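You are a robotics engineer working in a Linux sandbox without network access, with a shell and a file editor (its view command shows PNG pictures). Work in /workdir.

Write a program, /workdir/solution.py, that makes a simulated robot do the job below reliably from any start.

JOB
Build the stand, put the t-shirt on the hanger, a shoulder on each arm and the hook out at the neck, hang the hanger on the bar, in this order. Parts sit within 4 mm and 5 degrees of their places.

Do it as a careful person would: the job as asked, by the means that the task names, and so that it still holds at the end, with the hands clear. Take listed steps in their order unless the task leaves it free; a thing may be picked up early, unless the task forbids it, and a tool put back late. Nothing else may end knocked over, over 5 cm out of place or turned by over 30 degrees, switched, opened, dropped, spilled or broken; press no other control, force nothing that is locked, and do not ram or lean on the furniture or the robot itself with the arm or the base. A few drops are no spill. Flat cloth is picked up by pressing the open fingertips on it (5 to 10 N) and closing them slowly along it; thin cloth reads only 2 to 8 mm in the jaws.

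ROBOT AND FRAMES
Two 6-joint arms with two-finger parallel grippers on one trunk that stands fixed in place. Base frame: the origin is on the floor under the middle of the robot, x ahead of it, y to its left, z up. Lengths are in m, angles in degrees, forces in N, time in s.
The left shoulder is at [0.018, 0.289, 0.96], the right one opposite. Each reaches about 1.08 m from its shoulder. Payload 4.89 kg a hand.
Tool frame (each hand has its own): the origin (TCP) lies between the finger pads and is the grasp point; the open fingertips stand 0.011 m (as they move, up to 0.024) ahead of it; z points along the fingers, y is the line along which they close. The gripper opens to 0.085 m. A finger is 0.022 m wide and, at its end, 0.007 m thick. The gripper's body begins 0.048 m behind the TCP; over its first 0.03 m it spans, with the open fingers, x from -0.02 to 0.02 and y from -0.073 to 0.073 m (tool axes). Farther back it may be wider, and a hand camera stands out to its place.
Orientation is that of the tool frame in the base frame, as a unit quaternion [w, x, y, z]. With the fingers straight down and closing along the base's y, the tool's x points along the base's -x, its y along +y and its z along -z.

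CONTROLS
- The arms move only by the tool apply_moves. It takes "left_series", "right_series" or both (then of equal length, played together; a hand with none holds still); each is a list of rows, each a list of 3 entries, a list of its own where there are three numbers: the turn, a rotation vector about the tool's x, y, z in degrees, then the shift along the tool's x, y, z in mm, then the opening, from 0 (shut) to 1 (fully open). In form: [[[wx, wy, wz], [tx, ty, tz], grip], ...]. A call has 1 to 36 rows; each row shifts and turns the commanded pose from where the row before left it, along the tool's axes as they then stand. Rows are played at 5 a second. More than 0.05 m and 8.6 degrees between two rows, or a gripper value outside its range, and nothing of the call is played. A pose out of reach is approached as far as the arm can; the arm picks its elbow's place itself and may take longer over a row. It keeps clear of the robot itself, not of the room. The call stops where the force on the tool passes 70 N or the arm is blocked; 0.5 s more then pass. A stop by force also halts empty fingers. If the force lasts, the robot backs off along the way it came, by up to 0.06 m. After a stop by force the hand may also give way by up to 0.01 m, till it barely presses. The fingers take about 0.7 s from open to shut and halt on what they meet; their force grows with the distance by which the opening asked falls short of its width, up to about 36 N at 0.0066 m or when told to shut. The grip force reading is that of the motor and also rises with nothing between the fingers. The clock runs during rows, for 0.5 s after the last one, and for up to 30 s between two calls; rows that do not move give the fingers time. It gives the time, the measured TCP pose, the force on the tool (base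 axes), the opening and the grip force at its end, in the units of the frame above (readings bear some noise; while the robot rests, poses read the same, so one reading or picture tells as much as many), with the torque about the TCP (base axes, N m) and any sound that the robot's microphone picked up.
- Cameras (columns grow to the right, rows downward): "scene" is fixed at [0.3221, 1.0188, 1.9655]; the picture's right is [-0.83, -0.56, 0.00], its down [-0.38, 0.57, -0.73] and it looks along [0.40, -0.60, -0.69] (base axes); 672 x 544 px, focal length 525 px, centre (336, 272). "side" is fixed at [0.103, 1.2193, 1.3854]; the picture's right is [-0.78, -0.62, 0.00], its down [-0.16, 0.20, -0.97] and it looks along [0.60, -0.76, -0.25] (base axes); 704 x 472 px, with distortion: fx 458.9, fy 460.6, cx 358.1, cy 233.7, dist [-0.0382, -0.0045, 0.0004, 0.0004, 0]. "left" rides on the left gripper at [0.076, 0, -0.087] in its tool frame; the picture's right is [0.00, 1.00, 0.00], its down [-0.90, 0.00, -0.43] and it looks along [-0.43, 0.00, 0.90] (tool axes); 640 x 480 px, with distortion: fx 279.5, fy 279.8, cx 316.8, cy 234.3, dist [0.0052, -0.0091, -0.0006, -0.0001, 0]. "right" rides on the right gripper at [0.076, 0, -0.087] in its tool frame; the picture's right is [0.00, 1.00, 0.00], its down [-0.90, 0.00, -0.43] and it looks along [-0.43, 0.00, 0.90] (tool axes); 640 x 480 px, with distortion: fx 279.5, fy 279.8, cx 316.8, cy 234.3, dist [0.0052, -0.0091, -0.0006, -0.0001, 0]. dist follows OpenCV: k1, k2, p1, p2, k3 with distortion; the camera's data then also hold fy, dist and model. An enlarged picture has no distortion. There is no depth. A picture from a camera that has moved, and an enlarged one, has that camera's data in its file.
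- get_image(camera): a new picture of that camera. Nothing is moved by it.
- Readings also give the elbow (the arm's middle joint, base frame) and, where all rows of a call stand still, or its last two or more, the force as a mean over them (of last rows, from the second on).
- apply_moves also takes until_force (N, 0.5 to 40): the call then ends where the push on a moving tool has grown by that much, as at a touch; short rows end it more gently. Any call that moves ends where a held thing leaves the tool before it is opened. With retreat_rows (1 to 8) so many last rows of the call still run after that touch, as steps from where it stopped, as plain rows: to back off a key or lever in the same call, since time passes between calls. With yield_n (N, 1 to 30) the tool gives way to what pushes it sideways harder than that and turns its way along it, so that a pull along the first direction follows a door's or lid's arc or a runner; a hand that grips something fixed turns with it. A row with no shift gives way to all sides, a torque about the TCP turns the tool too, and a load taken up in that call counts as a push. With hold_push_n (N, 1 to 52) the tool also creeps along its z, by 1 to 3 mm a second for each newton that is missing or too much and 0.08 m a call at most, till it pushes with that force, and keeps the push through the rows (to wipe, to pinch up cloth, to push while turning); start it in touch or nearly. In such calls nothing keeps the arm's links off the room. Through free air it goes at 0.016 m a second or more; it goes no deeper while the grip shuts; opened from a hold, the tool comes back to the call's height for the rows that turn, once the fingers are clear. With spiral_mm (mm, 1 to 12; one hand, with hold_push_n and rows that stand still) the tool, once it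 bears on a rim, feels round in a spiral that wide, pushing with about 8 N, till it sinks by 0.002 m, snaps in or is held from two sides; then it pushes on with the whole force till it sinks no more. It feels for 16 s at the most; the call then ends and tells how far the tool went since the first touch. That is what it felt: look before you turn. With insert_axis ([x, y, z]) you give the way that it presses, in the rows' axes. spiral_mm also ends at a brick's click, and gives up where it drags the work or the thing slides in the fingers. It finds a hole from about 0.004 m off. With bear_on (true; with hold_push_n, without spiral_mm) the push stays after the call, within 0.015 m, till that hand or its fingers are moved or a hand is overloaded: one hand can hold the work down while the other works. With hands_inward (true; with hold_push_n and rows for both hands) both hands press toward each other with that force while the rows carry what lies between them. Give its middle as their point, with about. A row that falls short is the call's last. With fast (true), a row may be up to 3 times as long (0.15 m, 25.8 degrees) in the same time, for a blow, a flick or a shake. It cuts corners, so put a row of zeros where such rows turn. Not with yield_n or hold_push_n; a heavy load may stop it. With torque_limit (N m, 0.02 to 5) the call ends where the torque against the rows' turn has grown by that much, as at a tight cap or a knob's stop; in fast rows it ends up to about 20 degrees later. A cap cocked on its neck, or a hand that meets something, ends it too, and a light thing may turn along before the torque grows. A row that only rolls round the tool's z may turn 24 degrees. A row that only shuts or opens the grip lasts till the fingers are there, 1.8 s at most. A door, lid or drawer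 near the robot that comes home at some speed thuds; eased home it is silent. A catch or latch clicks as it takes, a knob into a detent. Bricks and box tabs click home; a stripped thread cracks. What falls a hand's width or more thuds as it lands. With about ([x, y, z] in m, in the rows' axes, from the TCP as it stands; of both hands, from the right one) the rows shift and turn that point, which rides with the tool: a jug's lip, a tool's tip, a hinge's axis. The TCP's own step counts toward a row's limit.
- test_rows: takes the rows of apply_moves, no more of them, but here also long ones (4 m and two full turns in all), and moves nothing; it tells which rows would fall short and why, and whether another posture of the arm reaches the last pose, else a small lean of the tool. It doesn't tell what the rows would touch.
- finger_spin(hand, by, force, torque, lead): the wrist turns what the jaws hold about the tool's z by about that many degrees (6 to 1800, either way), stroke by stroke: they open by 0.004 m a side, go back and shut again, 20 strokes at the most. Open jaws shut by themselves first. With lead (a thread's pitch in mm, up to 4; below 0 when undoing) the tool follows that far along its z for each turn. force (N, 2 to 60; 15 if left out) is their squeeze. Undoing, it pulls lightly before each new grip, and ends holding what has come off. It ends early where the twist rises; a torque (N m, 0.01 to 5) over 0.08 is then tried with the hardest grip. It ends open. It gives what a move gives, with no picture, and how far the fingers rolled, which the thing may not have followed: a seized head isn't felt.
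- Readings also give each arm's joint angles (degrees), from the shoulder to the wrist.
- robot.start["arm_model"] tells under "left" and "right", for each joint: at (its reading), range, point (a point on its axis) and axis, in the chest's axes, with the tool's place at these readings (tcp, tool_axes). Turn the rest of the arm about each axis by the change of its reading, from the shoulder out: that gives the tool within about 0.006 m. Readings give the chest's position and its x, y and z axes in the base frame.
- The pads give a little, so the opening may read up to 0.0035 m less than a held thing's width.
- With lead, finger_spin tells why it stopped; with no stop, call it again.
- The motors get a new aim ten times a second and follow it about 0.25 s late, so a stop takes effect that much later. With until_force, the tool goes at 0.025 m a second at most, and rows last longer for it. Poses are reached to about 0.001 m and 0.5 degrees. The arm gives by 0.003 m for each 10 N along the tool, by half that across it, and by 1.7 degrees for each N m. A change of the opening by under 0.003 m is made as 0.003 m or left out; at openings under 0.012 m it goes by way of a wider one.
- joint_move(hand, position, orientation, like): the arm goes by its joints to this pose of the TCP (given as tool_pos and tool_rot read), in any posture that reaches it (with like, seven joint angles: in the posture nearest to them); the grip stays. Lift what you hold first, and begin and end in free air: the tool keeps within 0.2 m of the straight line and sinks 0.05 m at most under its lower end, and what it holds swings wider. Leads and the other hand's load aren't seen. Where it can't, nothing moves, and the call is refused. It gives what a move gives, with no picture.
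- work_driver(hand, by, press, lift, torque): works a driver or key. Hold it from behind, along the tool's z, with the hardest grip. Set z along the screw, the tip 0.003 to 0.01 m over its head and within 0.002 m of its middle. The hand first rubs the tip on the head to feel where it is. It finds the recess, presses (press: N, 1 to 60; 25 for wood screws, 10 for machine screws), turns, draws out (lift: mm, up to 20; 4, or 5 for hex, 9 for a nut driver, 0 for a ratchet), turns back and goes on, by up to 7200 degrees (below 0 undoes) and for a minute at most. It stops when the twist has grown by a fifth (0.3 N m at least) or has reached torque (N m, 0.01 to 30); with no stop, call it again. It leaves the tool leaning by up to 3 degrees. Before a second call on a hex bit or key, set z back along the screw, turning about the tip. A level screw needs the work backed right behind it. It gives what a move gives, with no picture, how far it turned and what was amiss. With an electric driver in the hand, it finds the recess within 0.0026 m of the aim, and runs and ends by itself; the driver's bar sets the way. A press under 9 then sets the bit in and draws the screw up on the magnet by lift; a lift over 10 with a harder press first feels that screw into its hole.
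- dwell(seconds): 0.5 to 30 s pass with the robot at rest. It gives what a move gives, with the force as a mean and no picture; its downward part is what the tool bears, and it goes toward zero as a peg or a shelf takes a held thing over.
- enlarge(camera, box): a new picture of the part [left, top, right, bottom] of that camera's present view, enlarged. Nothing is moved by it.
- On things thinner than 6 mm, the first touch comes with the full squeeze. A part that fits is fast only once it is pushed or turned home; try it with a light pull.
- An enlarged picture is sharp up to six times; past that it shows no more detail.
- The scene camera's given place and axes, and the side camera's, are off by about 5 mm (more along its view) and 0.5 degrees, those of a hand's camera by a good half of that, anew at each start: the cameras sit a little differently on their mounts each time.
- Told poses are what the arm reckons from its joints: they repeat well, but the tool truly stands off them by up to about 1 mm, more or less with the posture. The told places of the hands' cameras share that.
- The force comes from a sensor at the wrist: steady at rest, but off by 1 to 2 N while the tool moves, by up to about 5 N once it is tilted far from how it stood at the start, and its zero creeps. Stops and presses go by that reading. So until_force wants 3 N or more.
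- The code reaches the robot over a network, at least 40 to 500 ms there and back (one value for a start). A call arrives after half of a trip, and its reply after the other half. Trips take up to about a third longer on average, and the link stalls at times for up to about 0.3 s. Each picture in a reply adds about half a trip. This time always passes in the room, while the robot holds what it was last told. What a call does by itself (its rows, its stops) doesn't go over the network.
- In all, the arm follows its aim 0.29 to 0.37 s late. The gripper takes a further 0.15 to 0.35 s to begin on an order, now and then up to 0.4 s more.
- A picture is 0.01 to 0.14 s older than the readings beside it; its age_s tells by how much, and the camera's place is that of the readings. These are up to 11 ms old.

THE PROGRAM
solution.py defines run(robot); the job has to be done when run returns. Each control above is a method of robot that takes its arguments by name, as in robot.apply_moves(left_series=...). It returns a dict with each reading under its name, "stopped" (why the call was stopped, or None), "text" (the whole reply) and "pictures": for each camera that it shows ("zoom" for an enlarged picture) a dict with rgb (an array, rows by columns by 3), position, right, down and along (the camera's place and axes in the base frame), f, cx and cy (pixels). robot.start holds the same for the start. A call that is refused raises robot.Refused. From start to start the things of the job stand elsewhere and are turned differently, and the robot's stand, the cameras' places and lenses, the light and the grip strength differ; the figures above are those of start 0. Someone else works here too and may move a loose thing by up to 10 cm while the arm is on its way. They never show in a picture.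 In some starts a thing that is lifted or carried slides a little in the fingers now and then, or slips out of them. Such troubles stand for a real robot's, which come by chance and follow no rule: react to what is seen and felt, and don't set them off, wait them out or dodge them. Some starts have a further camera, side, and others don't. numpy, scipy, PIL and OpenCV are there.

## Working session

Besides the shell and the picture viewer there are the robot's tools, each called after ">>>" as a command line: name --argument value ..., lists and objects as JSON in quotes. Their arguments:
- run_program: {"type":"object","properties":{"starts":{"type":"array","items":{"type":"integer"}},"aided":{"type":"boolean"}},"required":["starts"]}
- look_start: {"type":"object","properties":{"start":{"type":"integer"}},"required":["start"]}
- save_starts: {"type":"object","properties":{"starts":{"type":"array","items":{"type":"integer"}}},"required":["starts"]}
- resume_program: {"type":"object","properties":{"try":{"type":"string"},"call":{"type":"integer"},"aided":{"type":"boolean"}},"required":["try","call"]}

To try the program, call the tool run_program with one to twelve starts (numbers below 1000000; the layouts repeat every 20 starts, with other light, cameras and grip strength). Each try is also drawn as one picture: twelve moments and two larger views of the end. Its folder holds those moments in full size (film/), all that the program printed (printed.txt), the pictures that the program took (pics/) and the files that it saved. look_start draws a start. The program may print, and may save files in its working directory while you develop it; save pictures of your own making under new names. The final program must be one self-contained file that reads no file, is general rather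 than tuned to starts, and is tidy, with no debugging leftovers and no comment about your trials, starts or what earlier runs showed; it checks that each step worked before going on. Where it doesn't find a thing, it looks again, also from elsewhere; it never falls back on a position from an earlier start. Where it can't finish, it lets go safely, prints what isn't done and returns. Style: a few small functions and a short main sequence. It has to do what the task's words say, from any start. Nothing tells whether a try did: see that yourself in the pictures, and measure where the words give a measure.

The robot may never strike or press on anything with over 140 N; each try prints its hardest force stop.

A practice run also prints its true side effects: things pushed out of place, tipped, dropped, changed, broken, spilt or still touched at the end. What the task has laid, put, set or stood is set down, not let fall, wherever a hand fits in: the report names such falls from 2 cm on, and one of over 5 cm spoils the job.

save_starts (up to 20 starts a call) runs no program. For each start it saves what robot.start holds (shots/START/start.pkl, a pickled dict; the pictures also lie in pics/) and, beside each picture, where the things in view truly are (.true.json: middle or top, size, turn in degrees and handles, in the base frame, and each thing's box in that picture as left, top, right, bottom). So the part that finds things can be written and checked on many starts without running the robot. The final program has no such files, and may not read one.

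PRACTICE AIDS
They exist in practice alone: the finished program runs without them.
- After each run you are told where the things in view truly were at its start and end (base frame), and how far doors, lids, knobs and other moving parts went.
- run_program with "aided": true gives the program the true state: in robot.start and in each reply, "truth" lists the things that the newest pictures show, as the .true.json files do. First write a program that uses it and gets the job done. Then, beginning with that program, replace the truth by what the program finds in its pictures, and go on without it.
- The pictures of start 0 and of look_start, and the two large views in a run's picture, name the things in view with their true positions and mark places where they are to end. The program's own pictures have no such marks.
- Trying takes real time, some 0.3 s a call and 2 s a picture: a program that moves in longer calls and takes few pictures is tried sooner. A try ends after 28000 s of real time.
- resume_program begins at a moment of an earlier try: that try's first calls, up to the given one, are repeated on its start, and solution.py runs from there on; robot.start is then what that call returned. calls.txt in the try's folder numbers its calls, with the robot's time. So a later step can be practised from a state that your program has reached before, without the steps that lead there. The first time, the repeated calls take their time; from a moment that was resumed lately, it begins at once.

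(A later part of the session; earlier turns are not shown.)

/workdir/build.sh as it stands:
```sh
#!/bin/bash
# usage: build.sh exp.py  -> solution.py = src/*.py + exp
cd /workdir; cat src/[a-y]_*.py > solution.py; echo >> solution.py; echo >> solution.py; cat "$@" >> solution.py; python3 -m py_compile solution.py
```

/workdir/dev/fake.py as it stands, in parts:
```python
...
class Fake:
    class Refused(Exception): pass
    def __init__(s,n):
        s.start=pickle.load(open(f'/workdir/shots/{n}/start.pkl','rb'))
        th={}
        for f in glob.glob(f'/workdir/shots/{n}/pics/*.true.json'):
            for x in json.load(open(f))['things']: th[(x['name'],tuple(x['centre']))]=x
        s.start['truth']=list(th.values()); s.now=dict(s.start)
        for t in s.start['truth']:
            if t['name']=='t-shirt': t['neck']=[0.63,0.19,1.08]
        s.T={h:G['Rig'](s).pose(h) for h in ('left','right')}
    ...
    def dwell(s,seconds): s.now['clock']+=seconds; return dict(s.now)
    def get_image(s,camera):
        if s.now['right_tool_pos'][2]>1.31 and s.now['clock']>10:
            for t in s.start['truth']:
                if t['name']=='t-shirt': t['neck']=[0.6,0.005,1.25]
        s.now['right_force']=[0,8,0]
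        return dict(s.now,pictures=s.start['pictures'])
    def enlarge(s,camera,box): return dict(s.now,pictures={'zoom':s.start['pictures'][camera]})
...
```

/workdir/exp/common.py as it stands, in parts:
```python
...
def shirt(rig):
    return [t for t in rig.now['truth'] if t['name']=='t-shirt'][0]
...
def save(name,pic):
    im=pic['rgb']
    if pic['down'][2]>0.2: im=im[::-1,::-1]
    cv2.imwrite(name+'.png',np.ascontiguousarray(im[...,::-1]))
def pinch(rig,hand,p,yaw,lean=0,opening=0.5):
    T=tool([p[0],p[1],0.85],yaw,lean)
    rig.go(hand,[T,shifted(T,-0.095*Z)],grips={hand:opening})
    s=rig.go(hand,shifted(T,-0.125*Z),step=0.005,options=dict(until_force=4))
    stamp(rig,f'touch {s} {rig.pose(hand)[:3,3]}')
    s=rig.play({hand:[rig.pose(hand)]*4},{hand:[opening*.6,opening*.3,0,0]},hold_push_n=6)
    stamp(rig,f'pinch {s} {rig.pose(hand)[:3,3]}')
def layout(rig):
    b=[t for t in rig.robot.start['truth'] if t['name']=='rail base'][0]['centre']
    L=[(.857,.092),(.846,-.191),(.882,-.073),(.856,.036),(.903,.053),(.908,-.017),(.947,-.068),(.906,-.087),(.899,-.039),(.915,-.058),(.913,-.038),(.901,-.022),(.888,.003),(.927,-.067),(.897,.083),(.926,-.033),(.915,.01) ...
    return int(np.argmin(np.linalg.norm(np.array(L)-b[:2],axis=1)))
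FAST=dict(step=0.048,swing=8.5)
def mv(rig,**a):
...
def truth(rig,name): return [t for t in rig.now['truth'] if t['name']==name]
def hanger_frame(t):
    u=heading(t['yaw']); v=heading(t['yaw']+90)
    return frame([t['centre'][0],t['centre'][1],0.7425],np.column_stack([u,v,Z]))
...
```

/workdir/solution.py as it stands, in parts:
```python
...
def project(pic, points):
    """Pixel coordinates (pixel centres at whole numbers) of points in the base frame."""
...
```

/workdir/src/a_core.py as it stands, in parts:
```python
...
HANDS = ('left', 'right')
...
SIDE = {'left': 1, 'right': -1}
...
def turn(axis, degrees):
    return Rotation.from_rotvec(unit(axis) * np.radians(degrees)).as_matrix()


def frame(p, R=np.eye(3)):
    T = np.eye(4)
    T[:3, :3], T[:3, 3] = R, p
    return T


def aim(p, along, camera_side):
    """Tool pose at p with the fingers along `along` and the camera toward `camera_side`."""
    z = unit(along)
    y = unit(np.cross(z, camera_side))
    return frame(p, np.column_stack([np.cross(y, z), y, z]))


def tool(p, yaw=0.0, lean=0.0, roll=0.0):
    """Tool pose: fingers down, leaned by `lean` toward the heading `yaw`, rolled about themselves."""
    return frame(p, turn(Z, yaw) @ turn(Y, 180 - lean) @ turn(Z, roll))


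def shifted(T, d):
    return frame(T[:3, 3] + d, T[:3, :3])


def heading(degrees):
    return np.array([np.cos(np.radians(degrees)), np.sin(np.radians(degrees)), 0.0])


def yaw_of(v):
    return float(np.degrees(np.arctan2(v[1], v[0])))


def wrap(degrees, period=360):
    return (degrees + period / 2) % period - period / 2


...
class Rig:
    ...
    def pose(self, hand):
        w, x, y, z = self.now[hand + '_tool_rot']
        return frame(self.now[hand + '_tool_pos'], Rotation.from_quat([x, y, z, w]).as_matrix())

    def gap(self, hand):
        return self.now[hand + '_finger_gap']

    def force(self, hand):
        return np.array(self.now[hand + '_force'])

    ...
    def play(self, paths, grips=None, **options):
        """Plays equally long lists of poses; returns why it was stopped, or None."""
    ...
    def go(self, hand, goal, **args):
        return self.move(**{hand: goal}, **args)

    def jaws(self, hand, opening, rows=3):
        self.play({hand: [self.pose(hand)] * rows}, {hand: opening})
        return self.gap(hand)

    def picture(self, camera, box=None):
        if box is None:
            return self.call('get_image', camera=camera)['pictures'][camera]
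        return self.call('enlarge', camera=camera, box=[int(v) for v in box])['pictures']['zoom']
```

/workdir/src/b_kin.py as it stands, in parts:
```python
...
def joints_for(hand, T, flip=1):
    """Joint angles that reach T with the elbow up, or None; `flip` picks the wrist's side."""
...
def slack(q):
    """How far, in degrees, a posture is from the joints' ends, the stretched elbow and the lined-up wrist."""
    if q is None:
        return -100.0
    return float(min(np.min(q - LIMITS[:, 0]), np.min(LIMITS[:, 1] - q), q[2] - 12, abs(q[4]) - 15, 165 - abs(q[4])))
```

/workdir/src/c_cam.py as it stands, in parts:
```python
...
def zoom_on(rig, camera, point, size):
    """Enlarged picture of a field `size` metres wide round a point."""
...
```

View /tmp/m1.png

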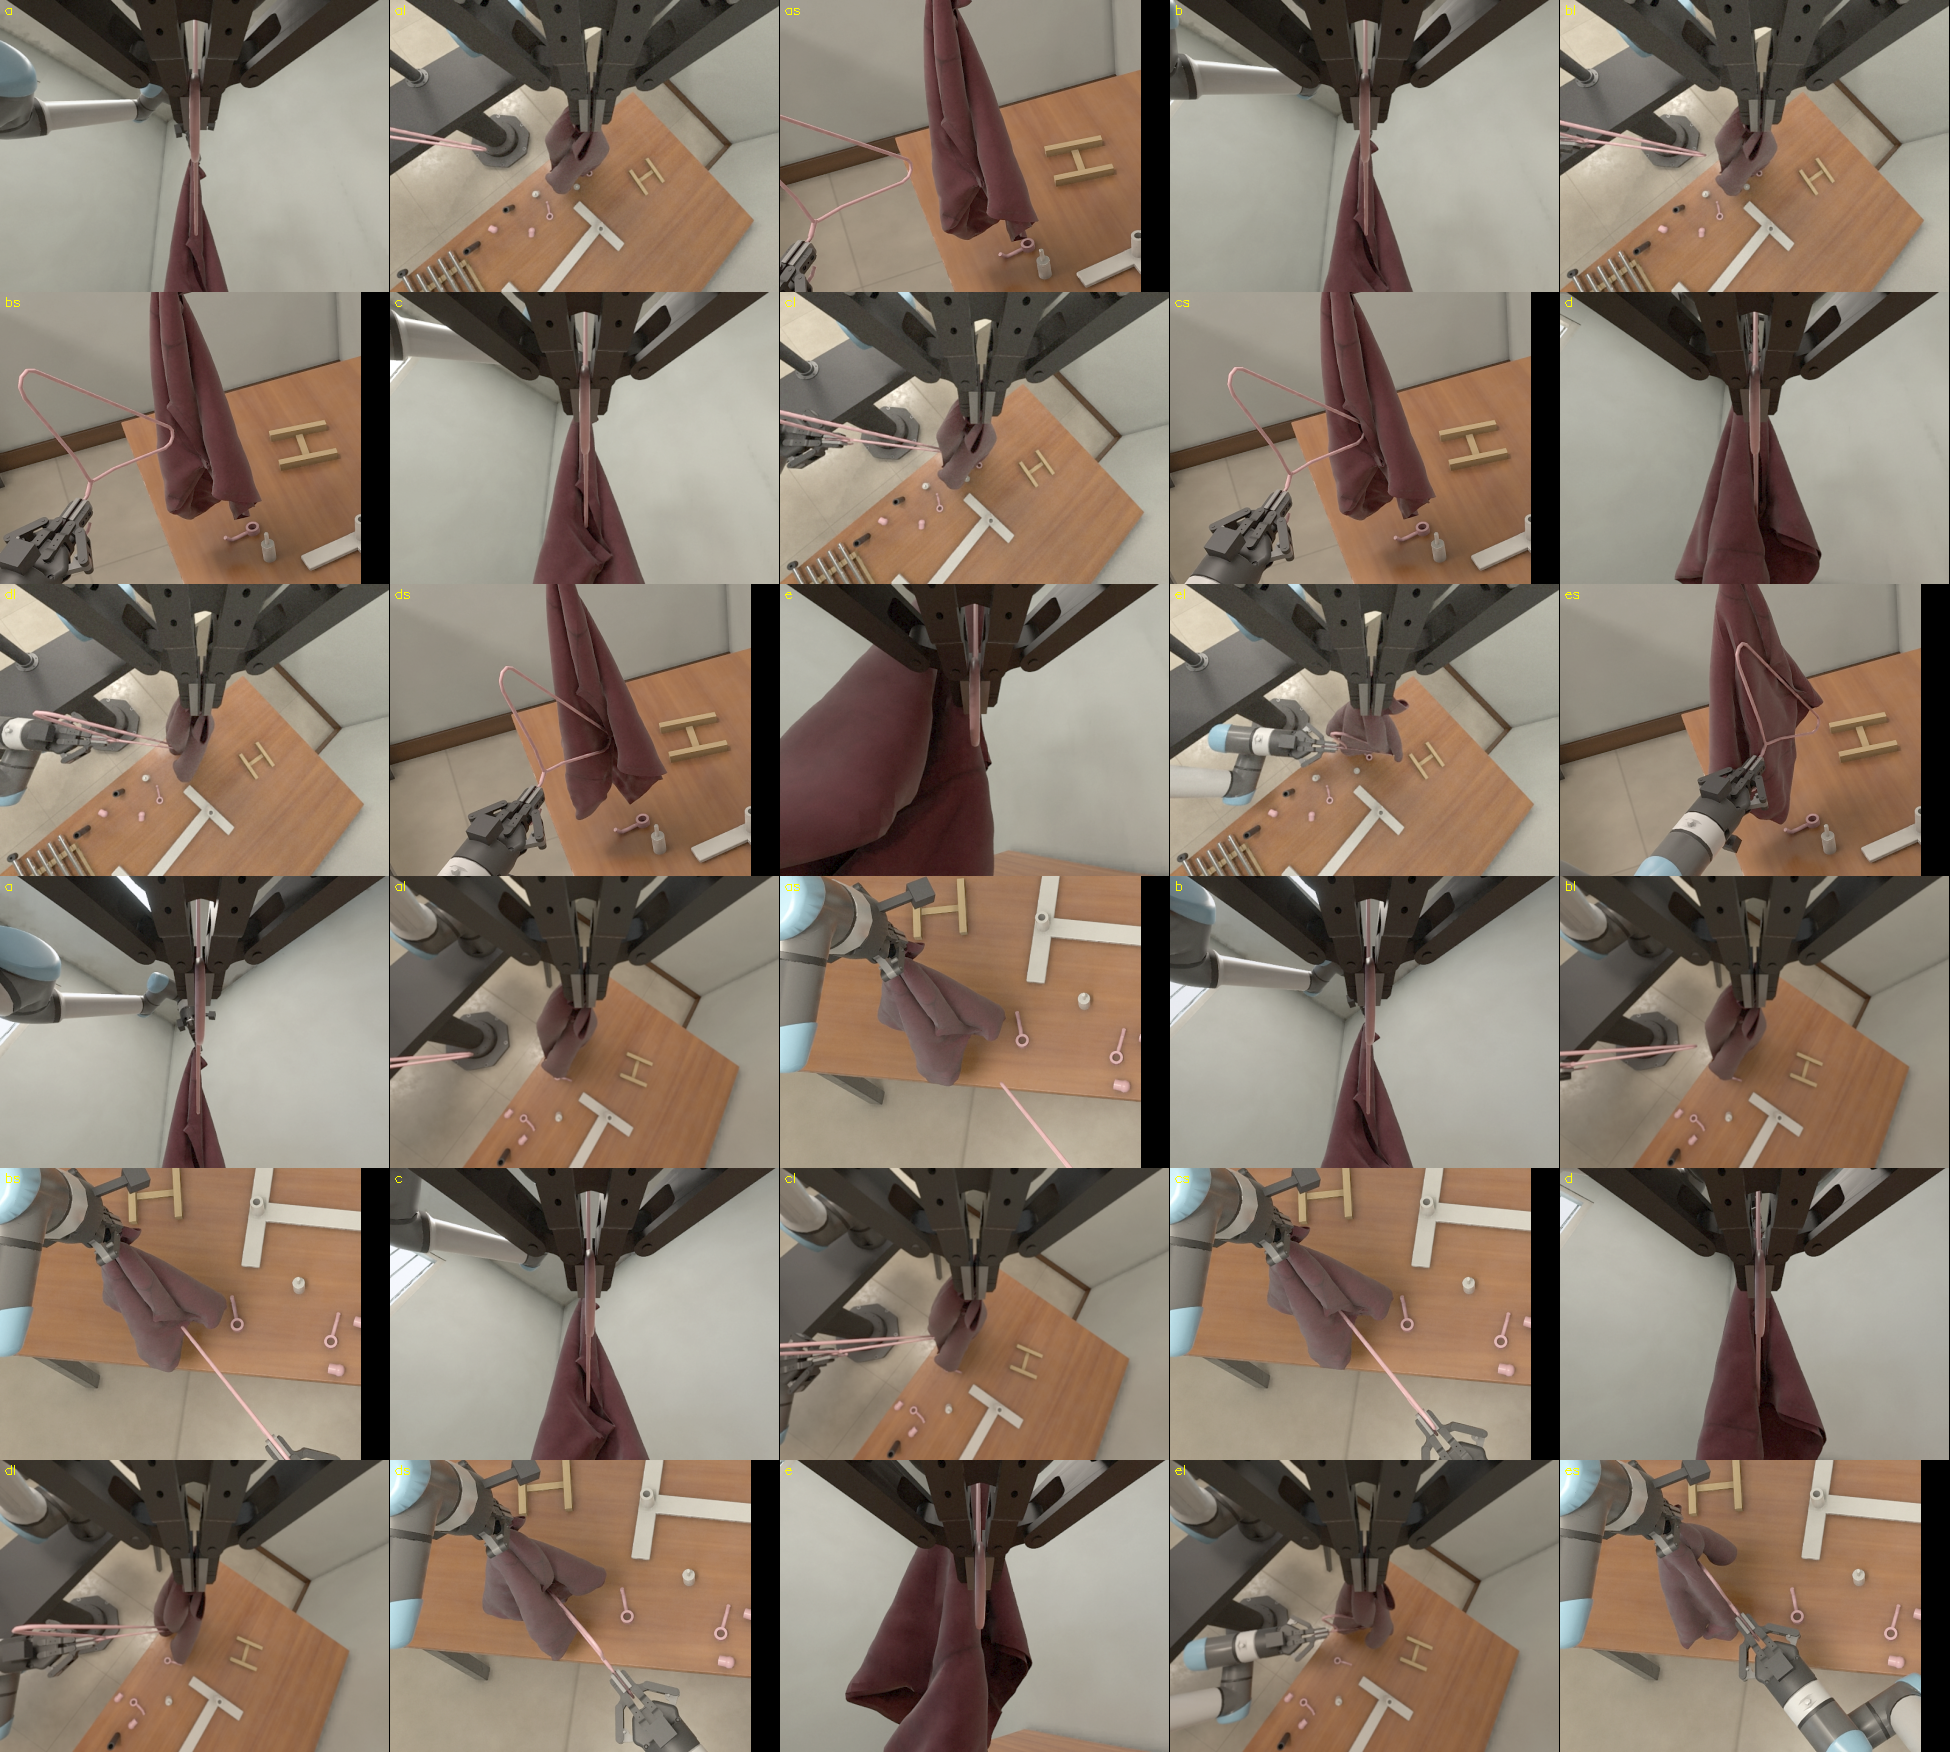

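```bash
cd /workdir && cat dev/lib.py; cat > /tmp/s.py <<'E'
import numpy as np,pickle,json,glob,cv2
G={}; exec(open('/workdir/solution.py').read(),G); globals().update(G)
ims=[]
for n in range(20):
    s=pickle.load(open(f'/workdir/shots/{n}/start.pkl','rb'))
    th={}
    for f in glob.glob(f'/workdir/shots/{n}/pics/*.true.json'):
        for x in json.load(open(f))['things']: th[(x['name'],tuple(x['centre']))]=x
    b=[t for t in th.values() if t['name']=='rail base'][0]; sh=[t for t in th.values() if t['name']=='t-shirt'][0]
    xs=np.arange(0.3,1.45,0.004); ys=np.arange(-1.1,1.1,0.004)
    P=np.stack(list(np.meshgrid(xs,ys,indexing='ij'))+[np.full((len(xs),len(ys)),0.72)],-1)
    pic=s['pictures']['scene']; uv=project(pic,P).astype(np.float32)
    im=cv2.remap(pic['rgb'],uv[...,0],uv[...,1],cv2.INTER_LINEAR).astype(float)
    r,g,bl=im.transpose(2,0,1); wood=(r>1.25*g)&(g>1.25*bl)&(r>80)
    wood=ndimage.binary_opening(wood,iterations=2)
    lab,k=ndimage.label(wood); m=lab==1+np.argmax(ndimage.sum(wood,lab,range(1,k+1)))
    ix,iy=np.nonzero(m)
    fr=[xs[np.argmax(m[:,j])] for j in range(len(ys)) if m[:,j].any()]
    print(n,'front %.3f'%np.percentile(fr,30),'x',xs[ix.min()].round(2),xs[ix.max()].round(2),'y',ys[iy.min()].round(2),ys[iy.max()].round(2),'base',b['centre'][:2],b['yaw'],'shirt',sh['centre'][:2],'depth %.3f'%(b['centre'][0]-np.percentile(fr,30)))
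E
python3 /tmp/s.py
```

```text
import glob
for f in sorted(glob.glob('/workdir/src/[a-y]_*.py')): exec(compile(open(f).read(),f,'exec'))
import json, pickle, os, sys
np.set_printoptions(precision=4,suppress=True,linewidth=180)
def loadpic(path):
    p=json.load(open(path[:-4]+'.json')); p={k:(np.array(v) if isinstance(v,list) else v) for k,v in p.items()}
    p['rgb']=cv2.imread(path)[...,::-1].copy(); return p
def wr(name,im,gamma=1):
    im=np.asarray(im)
    if im.dtype==bool: im=im*255
    if gamma!=1: im=255*(im/255.)**gamma
    im=np.clip(im,0,255).astype(np.uint8)
    cv2.imwrite(name,im[...,::-1] if im.ndim==3 else im)
def ortho(pic,centre,size,z,px=0.0005,yaw=0):
    """top view: image up = +x (rotated by yaw), image left = +y"""
    nx,ny=int(size[0]/px),int(size[1]/px)
    i,j=np.mgrid[:nx,:ny]
    P=np.array([centre[0],centre[1],z])+((nx/2-i)*px)[...,None]*heading(yaw)+((ny/2-j)*px)[...,None]*heading(yaw+90)
    uv=project(pic,P).astype(np.float32)
    return cv2.remap(pic['rgb'],uv[...,0],uv[...,1],cv2.INTER_CUBIC)
0 front 0.464 x 0.46 1.33 y -0.64 0.86 base [0.857, 0.092] -95.0 shirt [0.629, 0.54] depth 0.393
1 front 0.468 x 0.46 1.34 y -0.9 0.61 base [0.846, -0.191] -90.0 shirt [0.629, 0.29] depth 0.378
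2 front 0.568 x 0.56 1.41 y -0.8 0.69 base [0.882, -0.073] -90.0 shirt [0.729, 0.39] depth 0.314
3 front 0.528 x 0.52 1.4 y -0.72 0.8 base [0.856, 0.036] -79.0 shirt [0.679, 0.49] depth 0.328
4 front 0.520 x 0.52 1.38 y -0.71 0.8 base [0.903, 0.053] -89.0 shirt [0.679, 0.49] depth 0.383
5 front 0.524 x 0.52 1.38 y -0.76 0.73 base [0.908, -0.017] -83.0 shirt [0.679, 0.44] depth 0.384
6 front 0.568 x 0.57 1.44 y -0.81 0.71 base [0.947, -0.068] -85.0 shirt [0.729, 0.39] depth 0.379
7 front 0.552 x 0.54 1.43 y -0.82 0.69 base [0.906, -0.087] -91.0 shirt [0.729, 0.39] depth 0.354
8 front 0.528 x 0.52 1.4 y -0.78 0.74 base [0.899, -0.039] -92.0 shirt [0.679, 0.44] depth 0.371
9 front 0.572 x 0.56 1.45 y -0.85 0.7 base [0.915, -0.058] -87.0 shirt [0.729, 0.39] depth 0.343
10 front 0.508 x 0.51 1.37 y -0.81 0.7 base [0.913, -0.038] -94.0 shirt [0.679, 0.39] depth 0.405
11 front 0.528 x 0.53 1.4 y -0.75 0.76 base [0.901, -0.022] -84.0 shirt [0.679, 0.44] depth 0.373
12 front 0.536 x 0.54 1.4 y -0.72 0.78 base [0.888, 0.003] -86.0 shirt [0.679, 0.44] depth 0.352
13 front 0.560 x 0.56 1.42 y -0.79 0.71 base [0.927, -0.067] -91.0 shirt [0.729, 0.39] depth 0.367
14 front 0.524 x 0.52 1.36 y -0.64 0.84 base [0.897, 0.083] -93.0 shirt [0.679, 0.54] depth 0.373
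15 front 0.524 x 0.52 1.39 y -0.84 0.68 base [0.926, -0.033] -89.0 shirt [0.679, 0.39] depth 0.402
16 front 0.512 x 0.51 1.37 y -0.76 0.75 base [0.915, 0.01] -88.0 shirt [0.679, 0.44] depth 0.403
17 front 0.524 x 0.52 1.39 y -0.75 0.76 base [0.91, -0.022] -91.0 shirt [0.679, 0.44] depth 0.386
18 front 0.512 x 0.51 1.37 y -0.8 0.7 base [0.916, -0.052] -87.0 shirt [0.679, 0.39] depth 0.404
19 front 0.956 x 0.7 1.42 y -0.44 0.7 base [0.939, -0.061] -91.0 shirt [0.729, 0.39] depth -0.017
```

```bash
cd /workdir && cat >> exp/common.py <<'E'
EDGE=[.464,.468,.568,.528,.52,.524,.568,.552,.528,.572,.508,.528,.536,.56,.524,.524,.512,.524,.512,.57]
def clear_table(rig,edge,y0):
    for t in rig.robot.start['truth']:
        c=np.array(t['centre'])
        if t['name'] in ('tube joiner','side hook','post head','end knob') and abs(c[1]-y0)<0.36 and c[1]<shirt(rig)['centre'][1]-0.14:
            h='left' if c[1]>0 else 'right'
            yaw=wrap(t['yaw'],180) if t['name']=='side hook' else 0
            T=tool([c[0],c[1],0.85],yaw)
            rig.go(h,T,grips={h:0.55},**FAST); rig.go(h,shifted(T,-0.104*Z),step=0.03); rig.jaws(h,0,1)
            rig.go(h,[T,tool([edge-0.07,c[1],0.85],0)],**FAST); rig.jaws(h,0.6,1)
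            rig.go(h,tool([0.55,0.3*SIDE[h],1.0]),**FAST)
def flat_hanger(point,uv,a):
    u,v=heading(a),heading(a+90)
    return frame(np.array(point)-uv[0]*u-uv[1]*v,np.column_stack([u,v,Z]))
def at(H,u,v,n=0): return H[:3,3]+H[:3,:3]@[u,v,n]
def spin(T,degrees,parts=1):
    return [frame(T[:3,3],turn(Z,degrees*(k+1)/parts)@T[:3,:3]) for k in range(parts)]
E
cat > exp/sh11.py <<'E'
def run(robot):
    rig=Rig(robot)
    n=layout(rig)
    #         yaw0 fold drop  pinch(yaw,open,force,back) R  dz
    yaw0,fold,drop,(pyaw,pop,pf,pback),R,dz={
      16:(135,'C',0.12,(0,0.45,6,0.022),0.25,0.019),18:(135,'Z',0.12,(0,0.45,3,0.022),0.265,0.019),
      11:(135,'Z',0.15,(90,0.4,6,0.03),0.265,0.019),15:(-45,'C',0.12,(0,0.3,10,0.02),0.24,0.019),
      13:(135,'Z',0.10,(0,0.6,6,0.022),0.25,0.012),14:(-45,'Z',0.12,(90,0.3,3,0.025),0.25,0.025),
      0:(135,'C',0.15,(0,0.3,5,0.014),0.28,0.019),10:(135,'C',0.10,(90,0.5,9,0.032),0.255,0.019)}[n]
    log=open('log.txt','w')
    def note(m):
        s=shirt(rig); log.write(f"t={rig.now['clock']} {m} gaps {rig.gap('left')} {rig.gap('right')} F {rig.force('left')} {rig.force('right')} T {rig.now['left_torque']} neck {s['neck']} {[(t['yaw'],t['tilt']) for t in truth(rig,'hanger')]}\n"); log.flush()
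    base=truth(rig,'rail base')[0]['centre']; edge=EDGE[n]; y0=base[1]+0.01
    H0=hanger_frame(truth(rig,'hanger')[0]); p=np.array(shirt(rig)['corners'][0])
    clear_table(rig,edge,y0)
    C=np.array([0.63,0.24,1.40]); F=heading(45); L=heading(135); roll=-158+(180 if yaw0>0 else 0)
    N=np.array([0.6,0.19,1.0]); T=tool([p[0],p[1],0.85],yaw0)
    mv(rig,left=[tool([0.6,0.4,1.05],yaw0/2),T],right=[tool([0.55,-0.1,1.05],30,45),aim(N-0.15*F,F,-Z)],grips={'left':0.6,'right':1})
    mv(rig,left=shifted(T,-0.106*Z)); rig.jaws('left',0,1)
    mv(rig,left=[shifted(T,0.15*Z),tool(C+[0,0.12,0],45,8),tool(C,-20,15,roll)],rest=6)
    rig.picture('right')
    d=wrap(-140-yaw_of(np.array(shirt(rig)['neck'])-C-[0.002,0.008,0])); roll-=d
    if abs(d)>15: mv(rig,left=tool(C,-20,15,max(roll,-160)),swing=4,rest=4)
    save('a',rig.picture('right')); note(f'a roll {roll} {shirt(rig)["own_corners"]}')
    N=np.array(shirt(rig)['neck']); G=N+0.01*F+0.04*L-drop*Z
    mv(rig,right=[aim(G-d*F,F,-Z) for d in (0.07,0.04,0.02,0)]); save('b',rig.picture('right'))
    rig.jaws('right',0,1); note('grasp')
    if rig.gap('right')<0.0007: return
    span=C[2]-G[2]-0.012; sk=0.07-(drop-0.12)*0.4; wide=np.sqrt(span**2-sk**2)
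    xf=base[0]-0.09; xe=edge+0.075; top=xf-xe
    def both(x,h,s):
        lr=(30-60*s) if yaw0>0 else -60
        return tool([x+sk*s,y0+0.25,0.745+max(h-sk*(1-s),0.012)],-50,45,lr),tool([x,y0+0.25-wide,0.745+h],15,45,-85)
    if fold=='C': way=[(xf-0.42+top,0.46,0),(xf,top+0.02,0)]
    else: k=(0.42-top)/2; way=[(xf-0.01,0.46,0),(xf-k,0.44-k,0),(xf,top+0.02,0)]
    way+=[(xf-top/2,top/2+0.025,0.3),(xe,0.012,1)]
    P=[both(*w) for w in way]
    mv(rig,left=[tool([0.64,0.28,1.3],-35,30,roll*0.7),P[0][0]],right=[tool([0.62,0.03,1.12],30,70,-45),P[0][1]],rest=3)
    M=np.array([edge+0.1,y0,0.75])
    save('c',zoom_on(rig,'scene',M+0.25*Z,0.9)); note('spread')
    mv(rig,left=[q[0] for q in P[1:]],right=[q[1] for q in P[1:]],step=0.03)
    rig.play({h:[rig.pose(h)] for h in HANDS},{'left':0.6,'right':0.6})
    view=tool([edge+0.06,y0,0.95])
    mv(rig,left=[shifted(P[-1][0],[-0.02,0.05,0.06]),tool([0.7,0.42,1.0],30)],right=[shifted(P[-1][1],[-0.05,-0.02,0.06]),view])
    save('d',rig.picture('right')); note(f'laid {shirt(rig)["own_corners"]}')
    N=np.array(shirt(rig)['neck']); N[2]=0.72
    if np.linalg.norm(N[:2]-[xe-0.04,y0])>0.12: return
    # hanger, camera on the hook side
    best=None
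    for lean in range(0,40,2):
        for skew in (0,6,-6):
            z=np.array([0,np.sin(np.radians(lean)),-np.cos(np.radians(lean))])
            G=aim(np.array([0,0.025,0])-0.006*z,z,Y); T=H0@G; T=spin(T,skew)[0]
            if best is None and min(slack(joints_for('left',shifted(T,dz_*Z))) for dz_ in (0,0.05))>1: best=G,T
    G,T=best; q6=joints_for('left',T)[5]; sg=np.sign(q6)
    mv(rig,left=[tool([0.75,0.45,0.95],90*sg),tool([0.85,T[1,3],0.85],140*sg),shifted(T,0.05*Z)],grips={'left':0.35})
    mv(rig,left=T,step=0.025); rig.jaws('left',0,1)
    TIP1=(0.186,-0.08); zp=0.746*Z-N[2]*Z
    start=flat_hanger(N+zp+[-0.05,0,0],TIP1,38)
    mv(rig,left=[shifted(T,0.05*Z),tool([0.8,0.42,0.92],130*sg),tool([0.7,0.4,0.95],40*sg),shifted(start@G,[0.03,0.15,0.15])])
    Q=N+[pback,0.012,0]; TP=tool([Q[0],Q[1],0.77],pyaw)
    mv(rig,right=TP,grips={'right':pop})
    rig.go('right',shifted(TP,-0.035*Z),step=0.005,options=dict(until_force=3)); note(f'touch {rig.pose("right")[2,3]}')
    rig.play({'right':[rig.pose('right')]*5},{'right':[pop*.75,pop*.5,pop*.25,0,0]},hold_push_n=pf); note(f'pinch {rig.pose("right")[2,3]}')
    UP=frame([Q[0],Q[1],0.795],turn(X,25)@TP[:3,:3])
    mv(rig,right=[shifted(TP,0.015*Z),UP],left=[shifted(start@G,[0,0.03,0.05]),start@G],step=0.03)
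    def snap(name):
        save(name,rig.picture('right')); save(name+'l',rig.picture('left')); save(name+'s',zoom_on(rig,'scene',N+[0.04,0,0.02],0.6)); note(name)
    snap('e')
    H1=flat_hanger(N+zp+[0.08,0.062,0],TIP1,38)
    mv(rig,left=H1@G,step=0.02); snap('f')
    mv(rig,right=shifted(UP,-0.012*Z)); rig.jaws('right',0.4,1)
    E=np.array([N[0]+0.008,N[1]-0.098,0.744]); TE=tool(E,90)
    mv(rig,right=[shifted(UP,0.03*Z),shifted(TE,0.06*Z)],grips={'right':0.55}); save('g',rig.picture('right'))
    mv(rig,right=TE,step=0.03); rig.jaws('right',0,1); note('ear')
    if rig.gap('right')<0.0007: return
    def stage(a,apex,u,v):
        H=flat_hanger([N[0]+apex[0],N[1]+apex[1],0.765],(0,0.013),a); e=at(H,u,v,dz)
        return H@G,tool(e,yaw_of(at(H,0,0.02)-e)*0.5+45,20)
    def ring(b): return -R*np.cos(np.radians(b)),0.02-R*np.sin(np.radians(b))
    steps=[[(50,(-0.07,0.04),0.0,-0.14),(62,(-0.04,0.05),-0.07,-0.14)],[(72,(-0.025,0.055),-0.13,-0.135)],[(80,(-0.02,0.055))+ring(40)],
           [(85,(-0.02,0.055))+ring(27)],[(88,(-0.02,0.055))+ring(14)],[(90,(-0.02,0.05),-0.2,0.0),(90,(-0.01,0.02),-0.12,0.01)]]
    for k,st in enumerate(steps):
        P=[stage(*s) for s in st]
        mv(rig,left=[q[0] for q in P],right=[q[1] for q in P],step=0.02,swing=5,rest=1); snap(f'i{k}')
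        if rig.gap('right')<0.0007 or np.linalg.norm(rig.force('right'))>58: return
    rig.jaws('right',0.5,1)
    T=rig.pose('left')
    mv(rig,right=[shifted(rig.pose('right'),[0,-0.03,0.08]),tool([edge+0.05,y0-0.2,0.95],60,25)]); snap('y')
    mv(rig,left=[shifted(T,0.15*Z),tool([0.6,0.2,1.2],-120,-35,-140),tool([0.6,0.15,1.3],-65,65,-150)],right=[tool([0.55,-0.3,1.0],60,45),tool([0.55,-0.2,1.15],75,80),tool([0.55,-0.2,1.15],75,80)],rest=3)
    save('z',rig.picture('right')); save('zs',zoom_on(rig,'scene',np.array([0.6,0.15,1.15]),0.8)); note('z')
E
python3 - <<'E'
s=open('/workdir/dev/fake.py').read()
a=s.index("    def get_image"); b=s.index("        s.now['right_force']")
s=s[:a]+"""    def get_image(s,camera):
        if 'EDGE' in G and s.now['right_tool_pos'][2]<0.96:
            b=[t for t in s.start['truth'] if t['name']=='rail base'][0]['centre']
            for t in s.start['truth']:
                if t['name']=='t-shirt': t['neck']=[G['EDGE'][s.n%20]+0.035,b[1],0.722]
"""+s[b:]
s=s.replace("    def __init__(s,n):\n","    def __init__(s,n):\n        s.n=n\n").replace("[0.63,0.19,1.08]","[0.60,0.22,1.10]")
open('/workdir/dev/fake.py','w').write(s)
E
./build.sh exp/common.py exp/sh11.py && python3 dev/fake.py 16 18 11 15 13 14 0 10
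```

```text
16 
run:476 > mv:292 Failed('right no reach [ -20.559   -6.844  121.155   97.357   14.11  -107.024] [ 0.55 -0.2   1.15]')
18 
run:476 > mv:292 Failed('right no reach [ -20.559   -6.844  121.155   97.357   14.11  -107.024] [ 0.55 -0.2   1.15]')
11 
run:476 > mv:292 Failed('right no reach [ -20.559   -6.844  121.155   97.357   14.11  -107.024] [ 0.55 -0.2   1.15]')
15 
run:476 > mv:292 Failed('right no reach [ -20.559   -6.844  121.155   97.357   14.11  -107.024] [ 0.55 -0.2   1.15]')
13 
run:476 > mv:292 Failed('right no reach [ -20.559   -6.844  121.155   97.357   14.11  -107.024] [ 0.55 -0.2   1.15]')
14 
run:476 > mv:292 Failed('right no reach [ -20.559   -6.844  121.155   97.357   14.11  -107.024] [ 0.55 -0.2   1.15]')
0 
run:476 > mv:292 Failed('right no reach [ -20.559   -6.844  121.155   97.357   14.11  -107.024] [ 0.55 -0.2   1.15]')
10 
run:476 > mv:292 Failed('right no reach [ -20.559   -6.844  121.155   97.357   14.11  -107.024] [ 0.55 -0.2   1.15]')
```

```bash
cd /workdir && python3 - <<'E'
s=open('exp/sh11.py').read()
s=s.replace("right=[tool([0.55,-0.3,1.0],60,45),tool([0.55,-0.2,1.15],75,80),tool([0.55,-0.2,1.15],75,80)]","right=[tool([0.5,-0.25,1.0],50,45),tool([0.45,-0.2,1.15],45,70),tool([0.45,-0.2,1.15],45,70)]")
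s=s.replace("tool([0.6,0.2,1.2],-120,-35,-140),tool([0.6,0.15,1.3],-65,65,-150)]","tool([0.6,0.2,1.2],-65,30,-130),tool([0.6,0.15,1.3],-55,70,-160)]")
s=s.replace("    snap('y')","    snap('y')")
open('exp/sh11.py','w').write(s)
E
./build.sh exp/common.py exp/sh11.py && python3 dev/fake.py 16 18 11 15 13 14 0 10; python3 - <<'E'
import numpy as np
G={}; exec(open('/workdir/solution.py').read(),G); globals().update(G)
np.set_printoptions(precision=2,suppress=True)
for T in (tool([0.6,0.2,1.2],-65,30,-130),tool([0.6,0.15,1.3],-55,70,-160)): print(T[:3,:3].T, joints_for('left',T))
E
```

```text
16 ok 160.1
18 ok 149.5
11 ok 155.5
15 ok 158.3
13 ok 157.7
14 ok 158.3
0 ok 148.9
10 ok 157.9
[[-0.46 -0.83  0.32]
 [-0.86  0.33 -0.38]
 [ 0.21 -0.45 -0.87]] [ -2.79  -0.91  90.43 101.83  62.43  65.24]
[[-0.1  -0.46  0.88]
 [-0.84 -0.44 -0.32]
 [ 0.54 -0.77 -0.34]] [ -7.14  -6.7  108.21 153.59  33.82 127.09]
```

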